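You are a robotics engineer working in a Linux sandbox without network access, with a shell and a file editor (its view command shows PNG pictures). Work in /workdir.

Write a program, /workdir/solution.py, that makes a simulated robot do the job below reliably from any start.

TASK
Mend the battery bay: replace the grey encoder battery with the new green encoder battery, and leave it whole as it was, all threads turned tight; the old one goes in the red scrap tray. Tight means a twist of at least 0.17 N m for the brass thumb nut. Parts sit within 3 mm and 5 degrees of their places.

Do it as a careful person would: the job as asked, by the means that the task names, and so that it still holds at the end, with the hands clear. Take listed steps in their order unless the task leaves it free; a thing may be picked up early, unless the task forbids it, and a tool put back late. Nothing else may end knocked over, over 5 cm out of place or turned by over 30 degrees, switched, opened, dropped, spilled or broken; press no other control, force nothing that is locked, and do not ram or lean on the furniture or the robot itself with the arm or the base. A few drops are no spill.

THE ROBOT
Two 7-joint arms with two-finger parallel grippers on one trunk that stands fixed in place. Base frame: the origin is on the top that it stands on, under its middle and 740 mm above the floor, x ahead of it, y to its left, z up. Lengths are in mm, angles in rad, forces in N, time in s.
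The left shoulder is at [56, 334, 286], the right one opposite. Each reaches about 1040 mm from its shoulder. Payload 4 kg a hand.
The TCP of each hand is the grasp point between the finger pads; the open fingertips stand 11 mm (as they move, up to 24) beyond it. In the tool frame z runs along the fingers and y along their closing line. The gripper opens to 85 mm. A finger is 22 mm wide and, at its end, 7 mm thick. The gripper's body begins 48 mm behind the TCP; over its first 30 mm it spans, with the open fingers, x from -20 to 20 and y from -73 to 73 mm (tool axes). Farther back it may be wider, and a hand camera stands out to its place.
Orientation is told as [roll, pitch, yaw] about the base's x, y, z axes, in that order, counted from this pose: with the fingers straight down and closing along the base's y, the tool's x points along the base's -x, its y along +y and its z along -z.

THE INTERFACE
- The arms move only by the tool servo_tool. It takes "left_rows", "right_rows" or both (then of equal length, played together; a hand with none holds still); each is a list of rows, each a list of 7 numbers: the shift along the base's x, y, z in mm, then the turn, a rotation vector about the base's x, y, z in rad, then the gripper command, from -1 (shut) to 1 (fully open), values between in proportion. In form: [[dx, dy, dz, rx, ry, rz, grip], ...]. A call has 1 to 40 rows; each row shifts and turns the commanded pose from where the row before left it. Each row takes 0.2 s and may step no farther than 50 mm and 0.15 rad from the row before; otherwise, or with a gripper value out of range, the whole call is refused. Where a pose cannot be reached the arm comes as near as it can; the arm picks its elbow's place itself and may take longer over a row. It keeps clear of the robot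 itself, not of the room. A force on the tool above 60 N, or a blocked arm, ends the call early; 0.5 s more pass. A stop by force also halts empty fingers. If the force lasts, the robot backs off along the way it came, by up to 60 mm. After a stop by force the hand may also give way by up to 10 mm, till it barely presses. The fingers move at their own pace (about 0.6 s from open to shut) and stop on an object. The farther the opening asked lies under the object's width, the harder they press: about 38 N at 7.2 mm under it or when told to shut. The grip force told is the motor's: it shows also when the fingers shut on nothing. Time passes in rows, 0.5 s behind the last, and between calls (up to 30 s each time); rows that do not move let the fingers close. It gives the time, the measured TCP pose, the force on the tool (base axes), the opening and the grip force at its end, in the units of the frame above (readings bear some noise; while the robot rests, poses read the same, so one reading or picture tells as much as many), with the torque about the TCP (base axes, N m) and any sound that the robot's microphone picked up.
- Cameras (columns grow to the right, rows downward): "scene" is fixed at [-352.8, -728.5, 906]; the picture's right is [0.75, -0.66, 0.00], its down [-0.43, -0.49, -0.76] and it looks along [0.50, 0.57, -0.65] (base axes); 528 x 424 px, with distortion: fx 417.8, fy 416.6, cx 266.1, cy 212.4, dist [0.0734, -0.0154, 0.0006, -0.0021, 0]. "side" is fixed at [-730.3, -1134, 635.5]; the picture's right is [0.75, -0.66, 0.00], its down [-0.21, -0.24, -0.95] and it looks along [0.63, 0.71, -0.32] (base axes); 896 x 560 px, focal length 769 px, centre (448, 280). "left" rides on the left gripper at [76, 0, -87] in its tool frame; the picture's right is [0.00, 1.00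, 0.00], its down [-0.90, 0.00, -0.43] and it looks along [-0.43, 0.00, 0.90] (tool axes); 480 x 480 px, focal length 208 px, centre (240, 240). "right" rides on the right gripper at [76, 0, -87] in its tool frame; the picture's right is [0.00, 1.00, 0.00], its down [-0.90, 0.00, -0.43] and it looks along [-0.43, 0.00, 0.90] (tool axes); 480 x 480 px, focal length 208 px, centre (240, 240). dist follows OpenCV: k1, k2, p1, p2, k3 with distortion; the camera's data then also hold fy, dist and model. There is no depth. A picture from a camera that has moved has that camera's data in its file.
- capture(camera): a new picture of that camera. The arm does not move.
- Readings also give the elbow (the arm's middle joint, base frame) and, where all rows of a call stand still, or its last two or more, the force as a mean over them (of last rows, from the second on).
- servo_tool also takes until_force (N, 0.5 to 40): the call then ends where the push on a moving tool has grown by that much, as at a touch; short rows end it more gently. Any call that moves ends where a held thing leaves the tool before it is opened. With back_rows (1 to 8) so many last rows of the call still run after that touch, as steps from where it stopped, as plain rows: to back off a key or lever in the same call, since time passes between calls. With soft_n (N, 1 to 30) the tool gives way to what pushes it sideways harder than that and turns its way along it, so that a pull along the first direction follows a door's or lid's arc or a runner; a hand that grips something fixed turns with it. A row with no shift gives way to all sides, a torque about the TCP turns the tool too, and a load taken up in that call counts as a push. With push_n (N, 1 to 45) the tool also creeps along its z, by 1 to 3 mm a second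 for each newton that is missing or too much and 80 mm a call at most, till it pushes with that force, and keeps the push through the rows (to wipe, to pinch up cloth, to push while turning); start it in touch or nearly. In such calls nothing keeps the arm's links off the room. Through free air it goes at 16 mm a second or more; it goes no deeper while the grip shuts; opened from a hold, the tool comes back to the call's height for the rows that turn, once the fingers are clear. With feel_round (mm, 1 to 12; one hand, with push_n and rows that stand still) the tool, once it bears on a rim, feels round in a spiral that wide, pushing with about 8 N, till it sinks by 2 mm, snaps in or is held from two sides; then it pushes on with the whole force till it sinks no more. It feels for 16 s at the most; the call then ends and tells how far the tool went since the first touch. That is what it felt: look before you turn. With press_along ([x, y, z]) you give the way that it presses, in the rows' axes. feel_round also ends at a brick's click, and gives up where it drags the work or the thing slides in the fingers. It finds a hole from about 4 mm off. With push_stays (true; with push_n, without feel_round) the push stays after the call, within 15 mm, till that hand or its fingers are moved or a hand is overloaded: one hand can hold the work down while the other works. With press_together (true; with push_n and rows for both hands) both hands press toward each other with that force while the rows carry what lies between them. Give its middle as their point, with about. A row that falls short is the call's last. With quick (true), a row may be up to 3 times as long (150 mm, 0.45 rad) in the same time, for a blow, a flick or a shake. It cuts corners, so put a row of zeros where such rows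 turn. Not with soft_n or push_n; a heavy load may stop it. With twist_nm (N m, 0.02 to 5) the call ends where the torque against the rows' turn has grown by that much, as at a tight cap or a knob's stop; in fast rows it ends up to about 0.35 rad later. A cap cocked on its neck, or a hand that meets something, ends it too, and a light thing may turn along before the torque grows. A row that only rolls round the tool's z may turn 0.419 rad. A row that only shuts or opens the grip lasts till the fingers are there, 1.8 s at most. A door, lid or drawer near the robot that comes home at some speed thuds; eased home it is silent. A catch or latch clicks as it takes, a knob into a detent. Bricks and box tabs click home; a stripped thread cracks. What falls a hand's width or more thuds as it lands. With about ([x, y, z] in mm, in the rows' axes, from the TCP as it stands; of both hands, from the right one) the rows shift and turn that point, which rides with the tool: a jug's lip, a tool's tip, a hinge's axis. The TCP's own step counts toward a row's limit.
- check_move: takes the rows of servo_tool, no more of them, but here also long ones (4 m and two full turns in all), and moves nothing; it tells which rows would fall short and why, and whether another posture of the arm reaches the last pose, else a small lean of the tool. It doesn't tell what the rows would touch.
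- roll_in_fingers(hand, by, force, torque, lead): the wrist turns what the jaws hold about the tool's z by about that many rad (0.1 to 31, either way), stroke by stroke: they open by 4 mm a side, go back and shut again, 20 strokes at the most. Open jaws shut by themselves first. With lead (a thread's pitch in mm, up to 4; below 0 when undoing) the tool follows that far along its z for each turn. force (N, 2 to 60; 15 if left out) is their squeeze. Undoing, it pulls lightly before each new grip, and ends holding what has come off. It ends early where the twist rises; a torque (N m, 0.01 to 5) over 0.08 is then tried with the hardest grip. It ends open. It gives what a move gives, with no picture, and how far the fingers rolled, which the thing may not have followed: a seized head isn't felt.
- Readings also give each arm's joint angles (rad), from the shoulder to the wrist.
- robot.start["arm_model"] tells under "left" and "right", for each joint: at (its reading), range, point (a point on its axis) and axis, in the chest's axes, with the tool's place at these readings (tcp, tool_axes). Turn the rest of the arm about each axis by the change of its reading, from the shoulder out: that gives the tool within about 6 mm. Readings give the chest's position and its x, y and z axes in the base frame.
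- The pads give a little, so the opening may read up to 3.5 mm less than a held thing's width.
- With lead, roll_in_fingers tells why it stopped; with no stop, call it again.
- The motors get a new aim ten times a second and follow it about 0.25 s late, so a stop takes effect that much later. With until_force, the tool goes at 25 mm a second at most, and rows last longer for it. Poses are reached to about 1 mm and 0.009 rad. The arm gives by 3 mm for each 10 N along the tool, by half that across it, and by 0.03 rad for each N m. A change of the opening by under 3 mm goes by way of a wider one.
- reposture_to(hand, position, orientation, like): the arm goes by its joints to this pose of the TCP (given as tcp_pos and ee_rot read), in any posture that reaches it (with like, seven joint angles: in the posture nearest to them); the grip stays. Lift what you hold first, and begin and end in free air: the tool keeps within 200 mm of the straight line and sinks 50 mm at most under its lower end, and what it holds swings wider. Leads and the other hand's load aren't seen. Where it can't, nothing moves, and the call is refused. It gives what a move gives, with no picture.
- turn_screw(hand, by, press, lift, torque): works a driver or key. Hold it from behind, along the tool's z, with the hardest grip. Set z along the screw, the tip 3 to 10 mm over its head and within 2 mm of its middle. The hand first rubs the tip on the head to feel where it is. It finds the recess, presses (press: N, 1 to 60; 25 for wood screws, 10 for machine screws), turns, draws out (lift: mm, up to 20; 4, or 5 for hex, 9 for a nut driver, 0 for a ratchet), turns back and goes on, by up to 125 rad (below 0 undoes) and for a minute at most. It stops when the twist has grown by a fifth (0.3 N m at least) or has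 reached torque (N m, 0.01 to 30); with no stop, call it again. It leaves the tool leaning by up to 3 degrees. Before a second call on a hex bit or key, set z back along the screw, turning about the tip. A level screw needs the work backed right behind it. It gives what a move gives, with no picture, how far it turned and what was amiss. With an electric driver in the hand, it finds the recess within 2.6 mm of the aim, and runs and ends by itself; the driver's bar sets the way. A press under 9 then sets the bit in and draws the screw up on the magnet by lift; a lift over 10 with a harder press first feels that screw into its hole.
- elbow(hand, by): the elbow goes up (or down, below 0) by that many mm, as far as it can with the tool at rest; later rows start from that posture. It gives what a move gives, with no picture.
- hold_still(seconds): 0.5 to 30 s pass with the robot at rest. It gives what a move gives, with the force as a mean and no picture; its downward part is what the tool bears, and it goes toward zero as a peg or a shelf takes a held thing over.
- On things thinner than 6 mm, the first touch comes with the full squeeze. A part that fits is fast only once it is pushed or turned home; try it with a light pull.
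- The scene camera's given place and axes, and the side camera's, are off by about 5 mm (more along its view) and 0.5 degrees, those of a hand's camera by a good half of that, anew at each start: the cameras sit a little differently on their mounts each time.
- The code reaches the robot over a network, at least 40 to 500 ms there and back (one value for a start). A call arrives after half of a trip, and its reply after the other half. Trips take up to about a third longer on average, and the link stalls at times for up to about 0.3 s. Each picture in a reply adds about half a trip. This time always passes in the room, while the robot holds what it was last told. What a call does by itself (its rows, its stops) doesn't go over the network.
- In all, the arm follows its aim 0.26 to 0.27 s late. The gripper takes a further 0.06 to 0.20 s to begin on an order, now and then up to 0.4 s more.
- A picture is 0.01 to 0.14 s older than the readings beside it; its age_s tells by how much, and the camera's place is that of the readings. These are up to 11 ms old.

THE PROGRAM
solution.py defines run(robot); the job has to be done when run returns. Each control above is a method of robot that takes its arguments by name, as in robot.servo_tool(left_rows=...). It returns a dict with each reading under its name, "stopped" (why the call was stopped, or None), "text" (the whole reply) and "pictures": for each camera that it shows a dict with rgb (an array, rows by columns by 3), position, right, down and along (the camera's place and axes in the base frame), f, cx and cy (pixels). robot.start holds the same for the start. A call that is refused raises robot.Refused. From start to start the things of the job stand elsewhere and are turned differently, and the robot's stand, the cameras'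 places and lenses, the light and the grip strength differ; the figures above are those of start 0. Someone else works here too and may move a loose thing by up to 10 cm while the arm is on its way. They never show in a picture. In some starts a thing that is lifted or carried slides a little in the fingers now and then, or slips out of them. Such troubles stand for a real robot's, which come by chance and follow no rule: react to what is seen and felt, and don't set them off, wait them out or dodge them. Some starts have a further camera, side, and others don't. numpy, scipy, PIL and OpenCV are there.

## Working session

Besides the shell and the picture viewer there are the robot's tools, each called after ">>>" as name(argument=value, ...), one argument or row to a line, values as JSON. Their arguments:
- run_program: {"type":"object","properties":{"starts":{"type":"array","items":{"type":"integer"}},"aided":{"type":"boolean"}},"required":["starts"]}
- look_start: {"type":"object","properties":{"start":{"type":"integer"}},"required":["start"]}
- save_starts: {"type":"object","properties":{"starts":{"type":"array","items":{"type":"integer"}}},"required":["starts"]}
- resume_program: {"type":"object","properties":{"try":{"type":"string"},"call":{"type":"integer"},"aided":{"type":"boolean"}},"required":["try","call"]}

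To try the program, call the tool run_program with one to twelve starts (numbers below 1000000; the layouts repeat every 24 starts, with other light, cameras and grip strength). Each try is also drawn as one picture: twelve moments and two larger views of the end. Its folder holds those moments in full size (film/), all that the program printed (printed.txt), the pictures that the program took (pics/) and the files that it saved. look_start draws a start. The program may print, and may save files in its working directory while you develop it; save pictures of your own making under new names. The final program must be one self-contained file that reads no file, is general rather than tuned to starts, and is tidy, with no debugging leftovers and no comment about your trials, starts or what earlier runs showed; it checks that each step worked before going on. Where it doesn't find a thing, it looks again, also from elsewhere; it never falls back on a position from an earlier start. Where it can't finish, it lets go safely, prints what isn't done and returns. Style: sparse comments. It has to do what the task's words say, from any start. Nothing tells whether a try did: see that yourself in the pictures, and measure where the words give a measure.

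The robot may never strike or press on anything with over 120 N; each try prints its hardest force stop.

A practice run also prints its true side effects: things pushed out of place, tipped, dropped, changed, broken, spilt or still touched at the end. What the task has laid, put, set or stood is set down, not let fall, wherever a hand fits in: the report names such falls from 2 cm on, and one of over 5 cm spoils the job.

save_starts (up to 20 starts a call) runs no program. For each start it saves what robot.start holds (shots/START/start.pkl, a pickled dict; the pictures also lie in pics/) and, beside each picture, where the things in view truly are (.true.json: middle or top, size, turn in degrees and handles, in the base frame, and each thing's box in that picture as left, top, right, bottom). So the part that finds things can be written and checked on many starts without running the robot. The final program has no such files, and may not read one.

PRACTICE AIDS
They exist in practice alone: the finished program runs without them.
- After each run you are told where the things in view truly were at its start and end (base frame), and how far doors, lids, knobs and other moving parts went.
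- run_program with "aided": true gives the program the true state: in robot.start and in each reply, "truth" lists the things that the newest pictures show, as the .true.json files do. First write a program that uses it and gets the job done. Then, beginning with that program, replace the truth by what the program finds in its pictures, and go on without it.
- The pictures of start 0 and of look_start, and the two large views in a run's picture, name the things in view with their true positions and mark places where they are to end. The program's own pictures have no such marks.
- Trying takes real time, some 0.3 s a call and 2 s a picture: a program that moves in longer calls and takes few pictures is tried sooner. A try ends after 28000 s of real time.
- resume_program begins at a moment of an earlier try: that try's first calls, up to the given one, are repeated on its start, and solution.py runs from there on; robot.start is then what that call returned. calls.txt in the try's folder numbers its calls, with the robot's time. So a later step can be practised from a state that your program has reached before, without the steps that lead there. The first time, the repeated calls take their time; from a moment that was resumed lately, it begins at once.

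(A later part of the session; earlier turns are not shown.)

```bash
cd /workdir; ls runs/038_start83/pics/*.png | xargs -n1 basename | tr '\n' ' '; python3 - <<'E'
from PIL import Image, ImageDraw
import glob
fs=[f for f in sorted(glob.glob('runs/038_start83/pics/*.png')) if int(f.split('/')[-1][:3])>=440][:36]
W=Image.new('RGB',(6*260,6*260))
for i,f in enumerate(fs):
    im=Image.open(f).convert('RGB').resize((260,260)); ImageDraw.Draw(im).text((4,4),f.split('/')[-1],fill=(255,255,0)); W.paste(im,((i%6)*260,(i//6)*260))
W.save('dev/chk83.png')
E
```

```text
000_left.png 000_right.png 000_scene.png 000_side.png 011_right.png 013_right.png 016_right.png 019_right.png 021_right.png 037_left.png 040_left.png 043_left.png 046_left.png 048_left.png 137_left.png 143_left.png 227_left.png 232_left.png 244_left.png 249_left.png 273_right.png 279_right.png 292_left.png 294_left.png 310_left.png 314_left.png 317_left.png 331_left.png 336_left.png 338_left.png 432_left.png 435_left.png 445_left.png 449_left.png 451_left.png 460_left.png 465_left.png 479_left.png 481_left.png 507_left.png 509_left.png 538_left.png 540_left.png 550_left.png 568_left.png 570_left.png 580_left.png 587_left.png 596_left.png 598_left.png 624_left.png 629_left.png 645_left.png 653_left.png 655_left.png 747_left.png 750_left.png 752_left.png 754_left.png 757_left.png 760_left.png 762_left.png 765_left.png 
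```

View /workdir/dev/chk83.png

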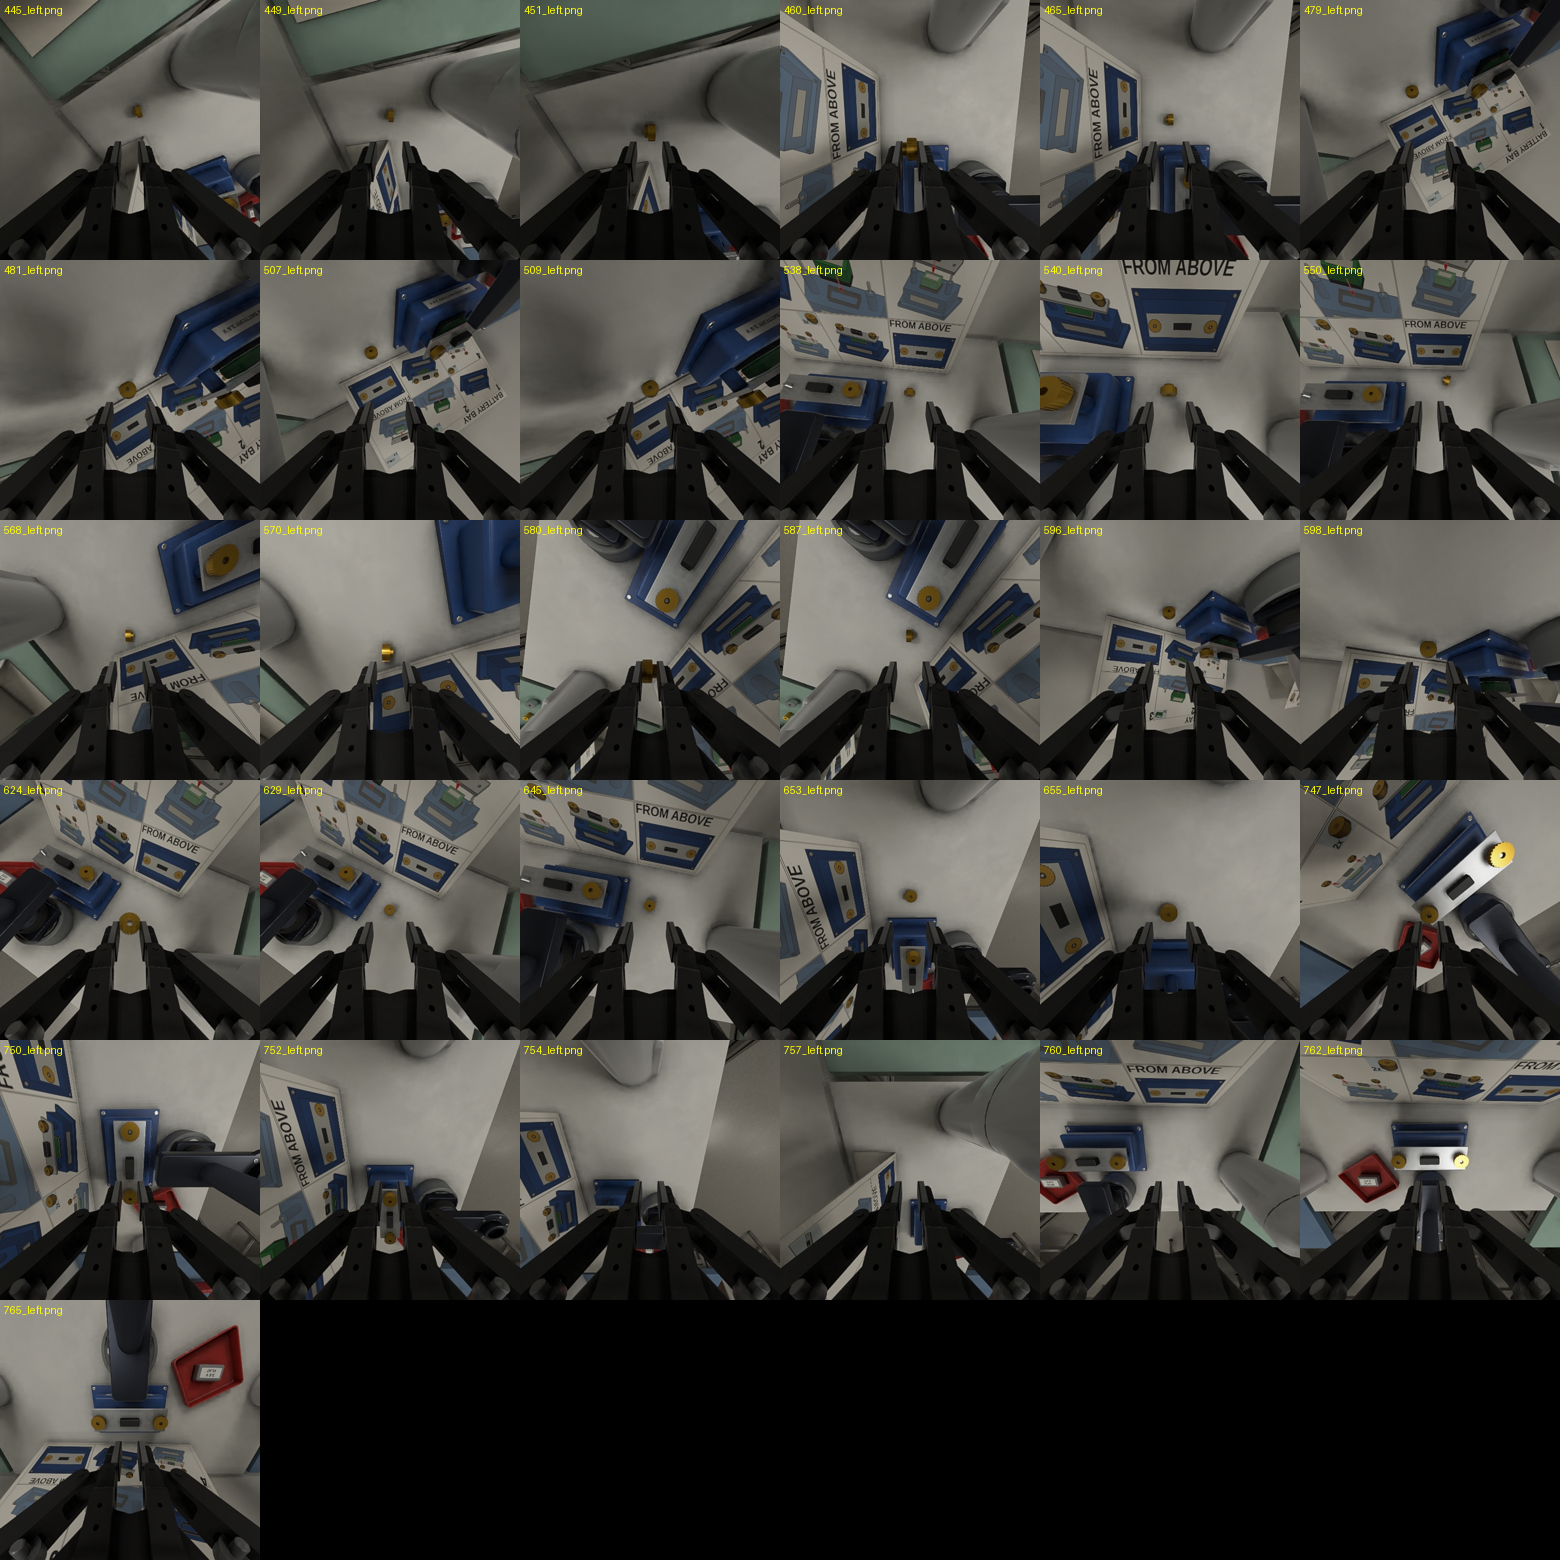

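>>> run_program(
  starts=[94,95,96,97,98,99,100,101,102,103,104,105],
)

```text
start 94: the program ran to its end; ended at 1094 s after 494 calls; force stops 0; side effects: none; picture: runs/039_start94/film.png
truly, at the start (base frame, mm): battery cover middle [115.0, 0.0, 87.0], turned -90.0 degrees; green encoder battery middle [47.0, -142.0, 13.0], turned -120.0 degrees; brass thumb nut middle [115.0, 56.0, 90.0], turned -90.0 degrees; brass thumb nut middle [115.0, -56.0, 90.0], turned -90.0 degrees; grey encoder battery middle [115.0, 0.0, 63.0], turned -90.0 degrees; red scrap tray top [75.0, 189.0, 4.0], turned -64.0 degrees; gripper leaflet middle [214.0, -690.0, 133.0], turned -90.0 degrees; carton leaflet middle [234.0, 910.0, 133.0], turned -90.0 degrees; red tape gun middle [-86.0, 644.0, 29.0], turned 10.0 degrees
truly, at the end (base frame, mm): battery cover middle [115.0, 0.0, 86.0], turned -89.0 degrees; green encoder battery middle [115.0, 0.0, 63.0], turned -90.0 degrees; brass thumb nut middle [115.0, 56.0, 90.0], turned -22.0 degrees; brass thumb nut middle [115.0, -56.0, 90.0], turned 133.0 degrees; grey encoder battery middle [76.0, 193.0, 17.0], turned -34.0 degrees; red scrap tray top [75.0, 189.0, 4.0], turned -64.0 degrees; gripper leaflet middle [214.0, -690.0, 133.0], turned -90.0 degrees; carton leaflet middle [234.0, 910.0, 133.0], turned -90.0 degrees; red tape gun middle [-86.0, 644.0, 29.0], turned 10.0 degrees
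The battery bay is mended.

start 95: the program ran to its end; ended at 1173 s after 546 calls; force stops 0; side effects: none; picture: runs/039_start95/film.png
truly, at the start (base frame, mm): battery cover middle [115.0, 0.0, 87.0], turned -90.0 degrees; green encoder battery middle [83.0, -149.0, 13.0], turned -110.0 degrees; brass thumb nut middle [115.0, 56.0, 90.0], turned -90.0 degrees; brass thumb nut middle [115.0, -56.0, 90.0], turned -90.0 degrees; grey encoder battery middle [115.0, 0.0, 63.0], turned -90.0 degrees; gripper leaflet middle [214.0, -690.0, 133.0], turned -90.0 degrees; carton leaflet middle [234.0, 910.0, 133.0], turned -90.0 degrees; red tape gun middle [-86.0, 644.0, 29.0], turned 10.0 degrees
truly, at the end (base frame, mm): battery cover middle [115.0, 1.0, 86.0], turned -90.0 degrees; green encoder battery middle [115.0, 0.0, 63.0], turned -90.0 degrees; brass thumb nut middle [115.0, 56.0, 90.0], turned 73.0 degrees; brass thumb nut middle [115.0, -56.0, 90.0], turned 126.0 degrees; grey encoder battery middle [69.0, 159.0, 17.0], turned -85.0 degrees; red scrap tray top [70.0, 162.0, 4.0], turned -84.0 degrees; gripper leaflet middle [214.0, -690.0, 133.0], turned -90.0 degrees; carton leaflet middle [234.0, 910.0, 133.0], turned -90.0 degrees; red tape gun middle [-86.0, 644.0, 29.0], turned 10.0 degrees
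The battery bay is mended.

start 96: the program ran to its end; ended at 1311 s after 546 calls; force stops 0; side effects: none; picture: runs/039_start96/film.png
truly, at the start (base frame, mm): battery cover middle [115.0, 0.0, 87.0], turned -90.0 degrees; green encoder battery middle [43.0, -235.0, 13.0], turned -67.0 degrees; brass thumb nut middle [115.0, 56.0, 90.0], turned -90.0 degrees; brass thumb nut middle [115.0, -56.0, 90.0], turned -90.0 degrees; grey encoder battery middle [115.0, 0.0, 63.0], turned -90.0 degrees; red scrap tray top [44.0, 165.0, 4.0], turned -109.0 degrees; gripper leaflet middle [214.0, -690.0, 133.0], turned -90.0 degrees; carton leaflet middle [234.0, 910.0, 133.0], turned -90.0 degrees; red tape gun middle [-86.0, 644.0, 29.0], turned 10.0 degrees
truly, at the end (base frame, mm): battery cover middle [115.0, 0.0, 86.0], turned -90.0 degrees; green encoder battery middle [115.0, 0.0, 63.0], turned -90.0 degrees; brass thumb nut middle [115.0, 56.0, 90.0], turned -48.0 degrees; brass thumb nut middle [115.0, -56.0, 90.0], turned -28.0 degrees; grey encoder battery middle [46.0, 165.0, 17.0], turned -80.0 degrees; red scrap tray top [44.0, 165.0, 4.0], turned -109.0 degrees; gripper leaflet middle [214.0, -690.0, 133.0], turned -90.0 degrees; carton leaflet middle [234.0, 910.0, 133.0], turned -90.0 degrees; red tape gun middle [-86.0, 644.0, 29.0], turned 10.0 degrees
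Setback: the green battery is not where it was
Setback: the green battery slipped out of the fingers
Setback: the green battery slipped out of the fingers
Setback: the green battery slipped out of the fingers
The battery bay is mended.

start 97: the program ran to its end; ended at 1176 s after 540 calls; force stops 0; side effects: none; picture: runs/039_start97/film.png
truly, at the start (base frame, mm): battery cover middle [115.0, 0.0, 87.0], turned -90.0 degrees; green encoder battery middle [7.0, -244.0, 13.0], turned -95.0 degrees; brass thumb nut middle [115.0, 56.0, 90.0], turned -90.0 degrees; brass thumb nut middle [115.0, -56.0, 90.0], turned -90.0 degrees; grey encoder battery middle [115.0, 0.0, 63.0], turned -90.0 degrees; red scrap tray top [47.0, 183.0, 4.0], turned -103.0 degrees; gripper leaflet middle [214.0, -690.0, 133.0], turned -90.0 degrees; carton leaflet middle [234.0, 910.0, 133.0], turned -90.0 degrees; red tape gun middle [-86.0, 644.0, 29.0], turned 10.0 degrees
truly, at the end (base frame, mm): battery cover middle [115.0, 1.0, 86.0], turned -90.0 degrees; green encoder battery middle [115.0, 0.0, 63.0], turned -90.0 degrees; brass thumb nut middle [115.0, 56.0, 90.0], turned -17.0 degrees; brass thumb nut middle [115.0, -56.0, 90.0], turned -19.0 degrees; grey encoder battery middle [51.0, 180.0, 17.0], turned -104.0 degrees; red scrap tray top [47.0, 183.0, 4.0], turned -103.0 degrees; gripper leaflet middle [214.0, -690.0, 133.0], turned -90.0 degrees; carton leaflet middle [234.0, 910.0, 133.0], turned -90.0 degrees; red tape gun middle [-86.0, 644.0, 29.0], turned 10.0 degrees
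The battery bay is mended.

start 98: the program ran to its end; ended at 1183 s after 535 calls; force stops 0; side effects: none; picture: runs/039_start98/film.png
truly, at the start (base frame, mm): battery cover middle [115.0, 0.0, 87.0], turned -90.0 degrees; green encoder battery middle [51.0, -114.0, 13.0], turned 137.0 degrees; brass thumb nut middle [115.0, 56.0, 90.0], turned -90.0 degrees; brass thumb nut middle [115.0, -56.0, 90.0], turned -90.0 degrees; grey encoder battery middle [115.0, 0.0, 63.0], turned -90.0 degrees; red scrap tray top [102.0, 207.0, 4.0], turned -85.0 degrees; gripper leaflet middle [214.0, -690.0, 133.0], turned -90.0 degrees; carton leaflet middle [234.0, 910.0, 133.0], turned -90.0 degrees; red tape gun middle [-86.0, 644.0, 29.0], turned 10.0 degrees
truly, at the end (base frame, mm): battery cover middle [115.0, 1.0, 86.0], turned -90.0 degrees; green encoder battery middle [115.0, 0.0, 63.0], turned -91.0 degrees; brass thumb nut middle [115.0, 56.0, 90.0], turned 132.0 degrees; brass thumb nut middle [115.0, -56.0, 90.0], turned -28.0 degrees; grey encoder battery middle [100.0, 207.0, 17.0], turned -115.0 degrees; red scrap tray top [102.0, 207.0, 4.0], turned -85.0 degrees; gripper leaflet middle [214.0, -690.0, 133.0], turned -90.0 degrees; carton leaflet middle [234.0, 910.0, 133.0], turned -90.0 degrees; red tape gun middle [-86.0, 644.0, 29.0], turned 10.0 degrees
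Setback: the cover is not where it was
The battery bay is mended.

start 99: the program ran to its end; ended at 1157 s after 553 calls; force stops 0; side effects: none; picture: runs/039_start99/film.png
truly, at the start (base frame, mm): battery cover middle [115.0, 0.0, 87.0], turned -90.0 degrees; green encoder battery middle [78.0, -121.0, 13.0], turned -112.0 degrees; brass thumb nut middle [115.0, 56.0, 90.0], turned -90.0 degrees; brass thumb nut middle [115.0, -56.0, 90.0], turned -90.0 degrees; grey encoder battery middle [115.0, 0.0, 63.0], turned -90.0 degrees; red scrap tray top [11.0, 173.0, 4.0], turned -103.0 degrees; gripper leaflet middle [214.0, -690.0, 133.0], turned -90.0 degrees; carton leaflet middle [234.0, 910.0, 133.0], turned -90.0 degrees; red tape gun middle [-86.0, 644.0, 29.0], turned 10.0 degrees
truly, at the end (base frame, mm): battery cover middle [115.0, 1.0, 86.0], turned -90.0 degrees; green encoder battery middle [115.0, 0.0, 63.0], turned -90.0 degrees; brass thumb nut middle [115.0, 56.0, 90.0], turned 47.0 degrees; brass thumb nut middle [115.0, -56.0, 90.0], turned 134.0 degrees; grey encoder battery middle [14.0, 172.0, 17.0], turned -103.0 degrees; red scrap tray top [11.0, 173.0, 4.0], turned -103.0 degrees; gripper leaflet middle [214.0, -690.0, 133.0], turned -90.0 degrees; carton leaflet middle [234.0, 910.0, 133.0], turned -90.0 degrees; red tape gun middle [-86.0, 644.0, 29.0], turned 10.0 degrees
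Setback: the green battery is not where it was
Setback: the green battery slipped out of the fingers
The battery bay is mended.

start 100: the program ran to its end; ended at 1058 s after 476 calls; force stops 0; side effects: none; picture: runs/039_start100/film.png
truly, at the start (base frame, mm): battery cover middle [115.0, 0.0, 87.0], turned -90.0 degrees; green encoder battery middle [88.0, -133.0, 13.0], turned 97.0 degrees; brass thumb nut middle [115.0, 56.0, 90.0], turned -90.0 degrees; brass thumb nut middle [115.0, -56.0, 90.0], turned -90.0 degrees; grey encoder battery middle [115.0, 0.0, 63.0], turned -90.0 degrees; red scrap tray top [37.0, 196.0, 4.0], turned -75.0 degrees; gripper leaflet middle [214.0, -690.0, 133.0], turned -90.0 degrees; carton leaflet middle [234.0, 910.0, 133.0], turned -90.0 degrees; red tape gun middle [-86.0, 644.0, 29.0], turned 10.0 degrees
truly, at the end (base frame, mm): battery cover middle [115.0, 0.0, 86.0], turned -90.0 degrees; green encoder battery middle [115.0, 0.0, 63.0], turned -91.0 degrees; brass thumb nut middle [115.0, 56.0, 90.0], turned 71.0 degrees; brass thumb nut middle [115.0, -56.0, 90.0], turned 161.0 degrees; grey encoder battery middle [38.0, 195.0, 17.0], turned -46.0 degrees; red scrap tray top [37.0, 196.0, 4.0], turned -75.0 degrees; gripper leaflet middle [214.0, -690.0, 133.0], turned -90.0 degrees; carton leaflet middle [234.0, 910.0, 133.0], turned -90.0 degrees; red tape gun middle [-86.0, 644.0, 29.0], turned 10.0 degrees
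The battery bay is mended.

start 101: the program ran to its end; ended at 841 s after 307 calls; force stops 0; side effects: none; picture: runs/039_start101/film.png
truly, at the start (base frame, mm): battery cover middle [165.0, 0.0, 87.0], turned -90.0 degrees; green encoder battery middle [52.0, -230.0, 13.0], turned 96.0 degrees; brass thumb nut middle [165.0, 56.0, 90.0], turned -90.0 degrees; brass thumb nut middle [165.0, -56.0, 90.0], turned -90.0 degrees; grey encoder battery middle [165.0, 0.0, 63.0], turned -90.0 degrees; red scrap tray top [153.0, 198.0, 4.0], turned -74.0 degrees; battery leaflet middle [311.0, -79.0, 128.0], turned -91.0 degrees; red tape gun middle [-36.0, 644.0, 29.0], turned 10.0 degrees; carton leaflet middle [284.0, 910.0, 133.0], turned -90.0 degrees
truly, at the end (base frame, mm): battery cover middle [165.0, 0.0, 87.0], turned -90.0 degrees; green encoder battery middle [52.0, -230.0, 13.0], turned 96.0 degrees; brass thumb nut middle [165.0, 56.0, 96.0], turned 161.0 degrees; brass thumb nut middle [136.0, -208.0, 8.0], turned 91.0 degrees; grey encoder battery middle [165.0, 0.0, 63.0], turned -90.0 degrees; red scrap tray top [153.0, 198.0, 4.0], turned -74.0 degrees; gripper leaflet middle [263.0, -690.0, 133.0], turned -90.0 degrees; carton leaflet middle [284.0, 910.0, 133.0], turned -90.0 degrees; red tape gun middle [-36.0, 644.0, 29.0], turned 10.0 degrees; brown carton back top flap middle [4.0, 870.0, 11.0], turned to 0.0 degrees (shut 90.0, open 0.0); jaw sensor middle [55.0, -540.0, 14.0], turned -90.0 degrees
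truly, parts that move: brown carton back top flap turns from 90 (shut) to 0 (open) degrees: 0 at the start, 0 to 0 on the way, 0 at the end
Setback: the left thumb nut slipped out of the fingers
Setback: the left thumb nut is not where it was
Setback: the left thumb nut is not where it was
Stopped: there is no room to handle the left thumb nut. Not done: take off the left thumb nut; take off the cover; put the grey battery in the scrap tray; fit the green battery; refit the cover; refit and tighten the right thumb nut; refit and tighten the left thumb nut; check the scrap tray.

start 102: the program ran to its end; ended at 1247 s after 492 calls; force stops 0; side effects: none; picture: runs/039_start102/film.png
truly, at the start (base frame, mm): battery cover middle [115.0, 0.0, 87.0], turned -90.0 degrees; green encoder battery middle [155.0, -125.0, 13.0], turned 76.0 degrees; brass thumb nut middle [115.0, 56.0, 90.0], turned -90.0 degrees; brass thumb nut middle [115.0, -56.0, 90.0], turned -90.0 degrees; grey encoder battery middle [115.0, 0.0, 63.0], turned -90.0 degrees; red scrap tray top [21.0, 170.0, 4.0], turned -118.0 degrees; gripper leaflet middle [214.0, -690.0, 133.0], turned -90.0 degrees; carton leaflet middle [234.0, 910.0, 133.0], turned -90.0 degrees; red tape gun middle [-86.0, 644.0, 29.0], turned 10.0 degrees
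truly, at the end (base frame, mm): battery cover middle [115.0, -1.0, 86.0], turned -90.0 degrees; green encoder battery middle [115.0, 0.0, 63.0], turned -90.0 degrees; brass thumb nut middle [115.0, 56.0, 90.0], turned -25.0 degrees; brass thumb nut middle [115.0, -56.0, 90.0], turned -25.0 degrees; grey encoder battery middle [21.0, 170.0, 17.0], turned -88.0 degrees; red scrap tray top [21.0, 170.0, 4.0], turned -118.0 degrees; gripper leaflet middle [214.0, -690.0, 133.0], turned -90.0 degrees; carton leaflet middle [234.0, 910.0, 133.0], turned -90.0 degrees; red tape gun middle [-86.0, 644.0, 29.0], turned 10.0 degrees
Setback: the green battery is not where it was
The battery bay is mended.

start 103: the program ran to its end; ended at 1279 s after 526 calls; force stops 0; side effects: none; picture: runs/039_start103/film.png
truly, at the start (base frame, mm): battery cover middle [115.0, 0.0, 87.0], turned -90.0 degrees; green encoder battery middle [43.0, -249.0, 13.0], turned 6.0 degrees; brass thumb nut middle [115.0, 56.0, 90.0], turned -90.0 degrees; brass thumb nut middle [115.0, -56.0, 90.0], turned -90.0 degrees; grey encoder battery middle [115.0, 0.0, 63.0], turned -90.0 degrees; red scrap tray top [59.0, 185.0, 4.0], turned -129.0 degrees; gripper leaflet middle [214.0, -690.0, 133.0], turned -90.0 degrees; carton leaflet middle [234.0, 910.0, 133.0], turned -90.0 degrees; red tape gun middle [-86.0, 644.0, 29.0], turned 10.0 degrees
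truly, at the end (base frame, mm): battery cover middle [114.0, 0.0, 86.0], turned -90.0 degrees; green encoder battery middle [115.0, 0.0, 63.0], turned -90.0 degrees; brass thumb nut middle [115.0, 56.0, 90.0], turned 133.0 degrees; brass thumb nut middle [115.0, -56.0, 90.0], turned -20.0 degrees; grey encoder battery middle [58.0, 187.0, 17.0], turned -100.0 degrees; red scrap tray top [59.0, 185.0, 4.0], turned -129.0 degrees; gripper leaflet middle [214.0, -690.0, 133.0], turned -90.0 degrees; carton leaflet middle [234.0, 910.0, 133.0], turned -90.0 degrees; red tape gun middle [-86.0, 644.0, 29.0], turned 10.0 degrees
Setback: the left thumb nut is not where it was
The battery bay is mended.

start 104: the program ran to its end; ended at 1146 s after 477 calls; force stops 0; side effects: none; picture: runs/039_start104/film.png
truly, at the start (base frame, mm): battery cover middle [115.0, 0.0, 87.0], turned -90.0 degrees; green encoder battery middle [77.0, -146.0, 13.0], turned 113.0 degrees; brass thumb nut middle [115.0, 56.0, 90.0], turned -90.0 degrees; brass thumb nut middle [115.0, -56.0, 90.0], turned -90.0 degrees; grey encoder battery middle [115.0, 0.0, 63.0], turned -90.0 degrees; red scrap tray top [43.0, 182.0, 4.0], turned -66.0 degrees; gripper leaflet middle [214.0, -690.0, 133.0], turned -90.0 degrees; carton leaflet middle [234.0, 910.0, 133.0], turned -90.0 degrees; red tape gun middle [-86.0, 644.0, 29.0], turned 10.0 degrees
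truly, at the end (base frame, mm): battery cover middle [115.0, 0.0, 86.0], turned -91.0 degrees; green encoder battery middle [115.0, 0.0, 63.0], turned -90.0 degrees; brass thumb nut middle [115.0, 56.0, 90.0], turned 161.0 degrees; brass thumb nut middle [115.0, -56.0, 90.0], turned -84.0 degrees; grey encoder battery middle [44.0, 183.0, 17.0], turned -96.0 degrees; red scrap tray top [43.0, 182.0, 4.0], turned -66.0 degrees; gripper leaflet middle [214.0, -690.0, 133.0], turned -90.0 degrees; carton leaflet middle [234.0, 910.0, 133.0], turned -90.0 degrees; red tape gun middle [-86.0, 644.0, 29.0], turned 10.0 degrees
The battery bay is mended.

start 105: the program ran to its end; ended at 1294 s after 607 calls; force stops 0; side effects: none; picture: runs/039_start105/film.png
truly, at the start (base frame, mm): battery cover middle [115.0, 0.0, 87.0], turned -90.0 degrees; green encoder battery middle [-1.0, -202.0, 13.0], turned -115.0 degrees; brass thumb nut middle [115.0, 56.0, 90.0], turned -90.0 degrees; brass thumb nut middle [115.0, -56.0, 90.0], turned -90.0 degrees; grey encoder battery middle [115.0, 0.0, 63.0], turned -90.0 degrees; red scrap tray top [74.0, 189.0, 4.0], turned -65.0 degrees; gripper leaflet middle [214.0, -690.0, 133.0], turned -90.0 degrees; carton leaflet middle [234.0, 910.0, 133.0], turned -90.0 degrees; red tape gun middle [-86.0, 644.0, 29.0], turned 10.0 degrees
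truly, at the end (base frame, mm): battery cover middle [116.0, 1.0, 86.0], turned -90.0 degrees; green encoder battery middle [115.0, 0.0, 63.0], turned -90.0 degrees; brass thumb nut middle [115.0, 56.0, 90.0], turned 41.0 degrees; brass thumb nut middle [115.0, -56.0, 90.0], turned -19.0 degrees; grey encoder battery middle [72.0, 189.0, 17.0], turned -64.0 degrees; red scrap tray top [74.0, 189.0, 4.0], turned -65.0 degrees; gripper leaflet middle [214.0, -690.0, 133.0], turned -90.0 degrees; carton leaflet middle [234.0, 910.0, 133.0], turned -90.0 degrees; red tape gun middle [-86.0, 644.0, 29.0], turned 10.0 degrees
Setback: the left thumb nut slipped out of the fingers
Setback: the fingers did not get the left thumb nut
Setback: the left thumb nut slipped out of the fingers
Setback: the left thumb nut is not where it was
The battery bay is mended.
```

```bash
cd /workdir; ls runs/039_start101/pics/*.png | xargs -n1 basename | tr '\n' ' '; echo; sed -n 185,235p runs/039_start101/calls.txt | tr '\n' ';'; python3 - <<'E'
from PIL import Image, ImageDraw
import glob
fs=[f for f in sorted(glob.glob('runs/039_start101/pics/*.png')) if int(f.split('/')[-1][:3])>=180][:30]
W=Image.new('RGB',(6*260,5*260))
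for i,f in enumerate(fs):
    im=Image.open(f).convert('RGB').resize((260,260)); ImageDraw.Draw(im).text((4,4),f.split('/')[-1],fill=(255,255,0)); W.paste(im,((i%6)*260,(i//6)*260))
W.save('dev/chk101.png')
E
```

```text
000_left.png 000_right.png 000_scene.png 000_side.png 008_right.png 010_right.png 012_right.png 016_right.png 018_right.png 034_left.png 037_left.png 039_left.png 042_left.png 044_left.png 132_left.png 138_left.png 219_left.png 223_left.png 231_left.png 232_left.png 240_left.png 243_left.png 245_left.png 249_left.png 252_left.png 254_left.png 258_left.png 268_right.png 270_right.png 273_right.png 276_right.png 278_right.png 282_right.png 285_right.png 288_right.png 291_right.png 296_right.png 297_right.png 299_right.png 302_right.png 304_right.png 308_right.png 310_right.png 313_right.png 316_right.png 319_right.png 329_left.png 331_left.png 335_left.png 337_left.png 340_left.png 342_left.png 345_left.png 348_left.png 352_left.png 
185 461.5 s servo_tool;186 466.8 s reposture_to;187 467.9 s servo_tool;188 468.8 s servo_tool;189 469.7 s servo_tool;190 470.7 s servo_tool;191 471.6 s servo_tool;192 471.8 s capture;193 474.6 s capture;194 482.9 s servo_tool;195 483.8 s servo_tool;196 484.7 s servo_tool;197 485.6 s servo_tool;198 486.5 s servo_tool;199 487.4 s servo_tool;200 487.6 s capture;201 493.5 s reposture_to;202 494.4 s servo_tool;203 494.6 s capture;204 500.1 s servo_tool;205 500.3 s capture;206 509.4 s reposture_to;207 510.5 s servo_tool;208 510.6 s capture;209 517.6 s reposture_to;210 518.7 s servo_tool;211 518.9 s capture;212 524.9 s servo_tool;213 525.0 s capture;214 534.3 s reposture_to;215 536.8 s servo_tool;216 537.0 s capture;217 543.6 s reposture_to;218 546.9 s servo_tool;219 551.2 s reposture_to;220 554.5 s reposture_to;221 556.7 s reposture_to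;222 558.8 s reposture_to;223 562.2 s reposture_to;224 566.0 s reposture_to;225 566.2 s capture;226 570.5 s servo_tool;227 570.7 s capture;228 579.5 s reposture_to;229 580.6 s servo_tool;230 580.8 s capture;231 588.4 s reposture_to;232 589.6 s servo_tool;233 589.8 s capture;234 595.3 s servo_tool;235 595.5 s capture;
```

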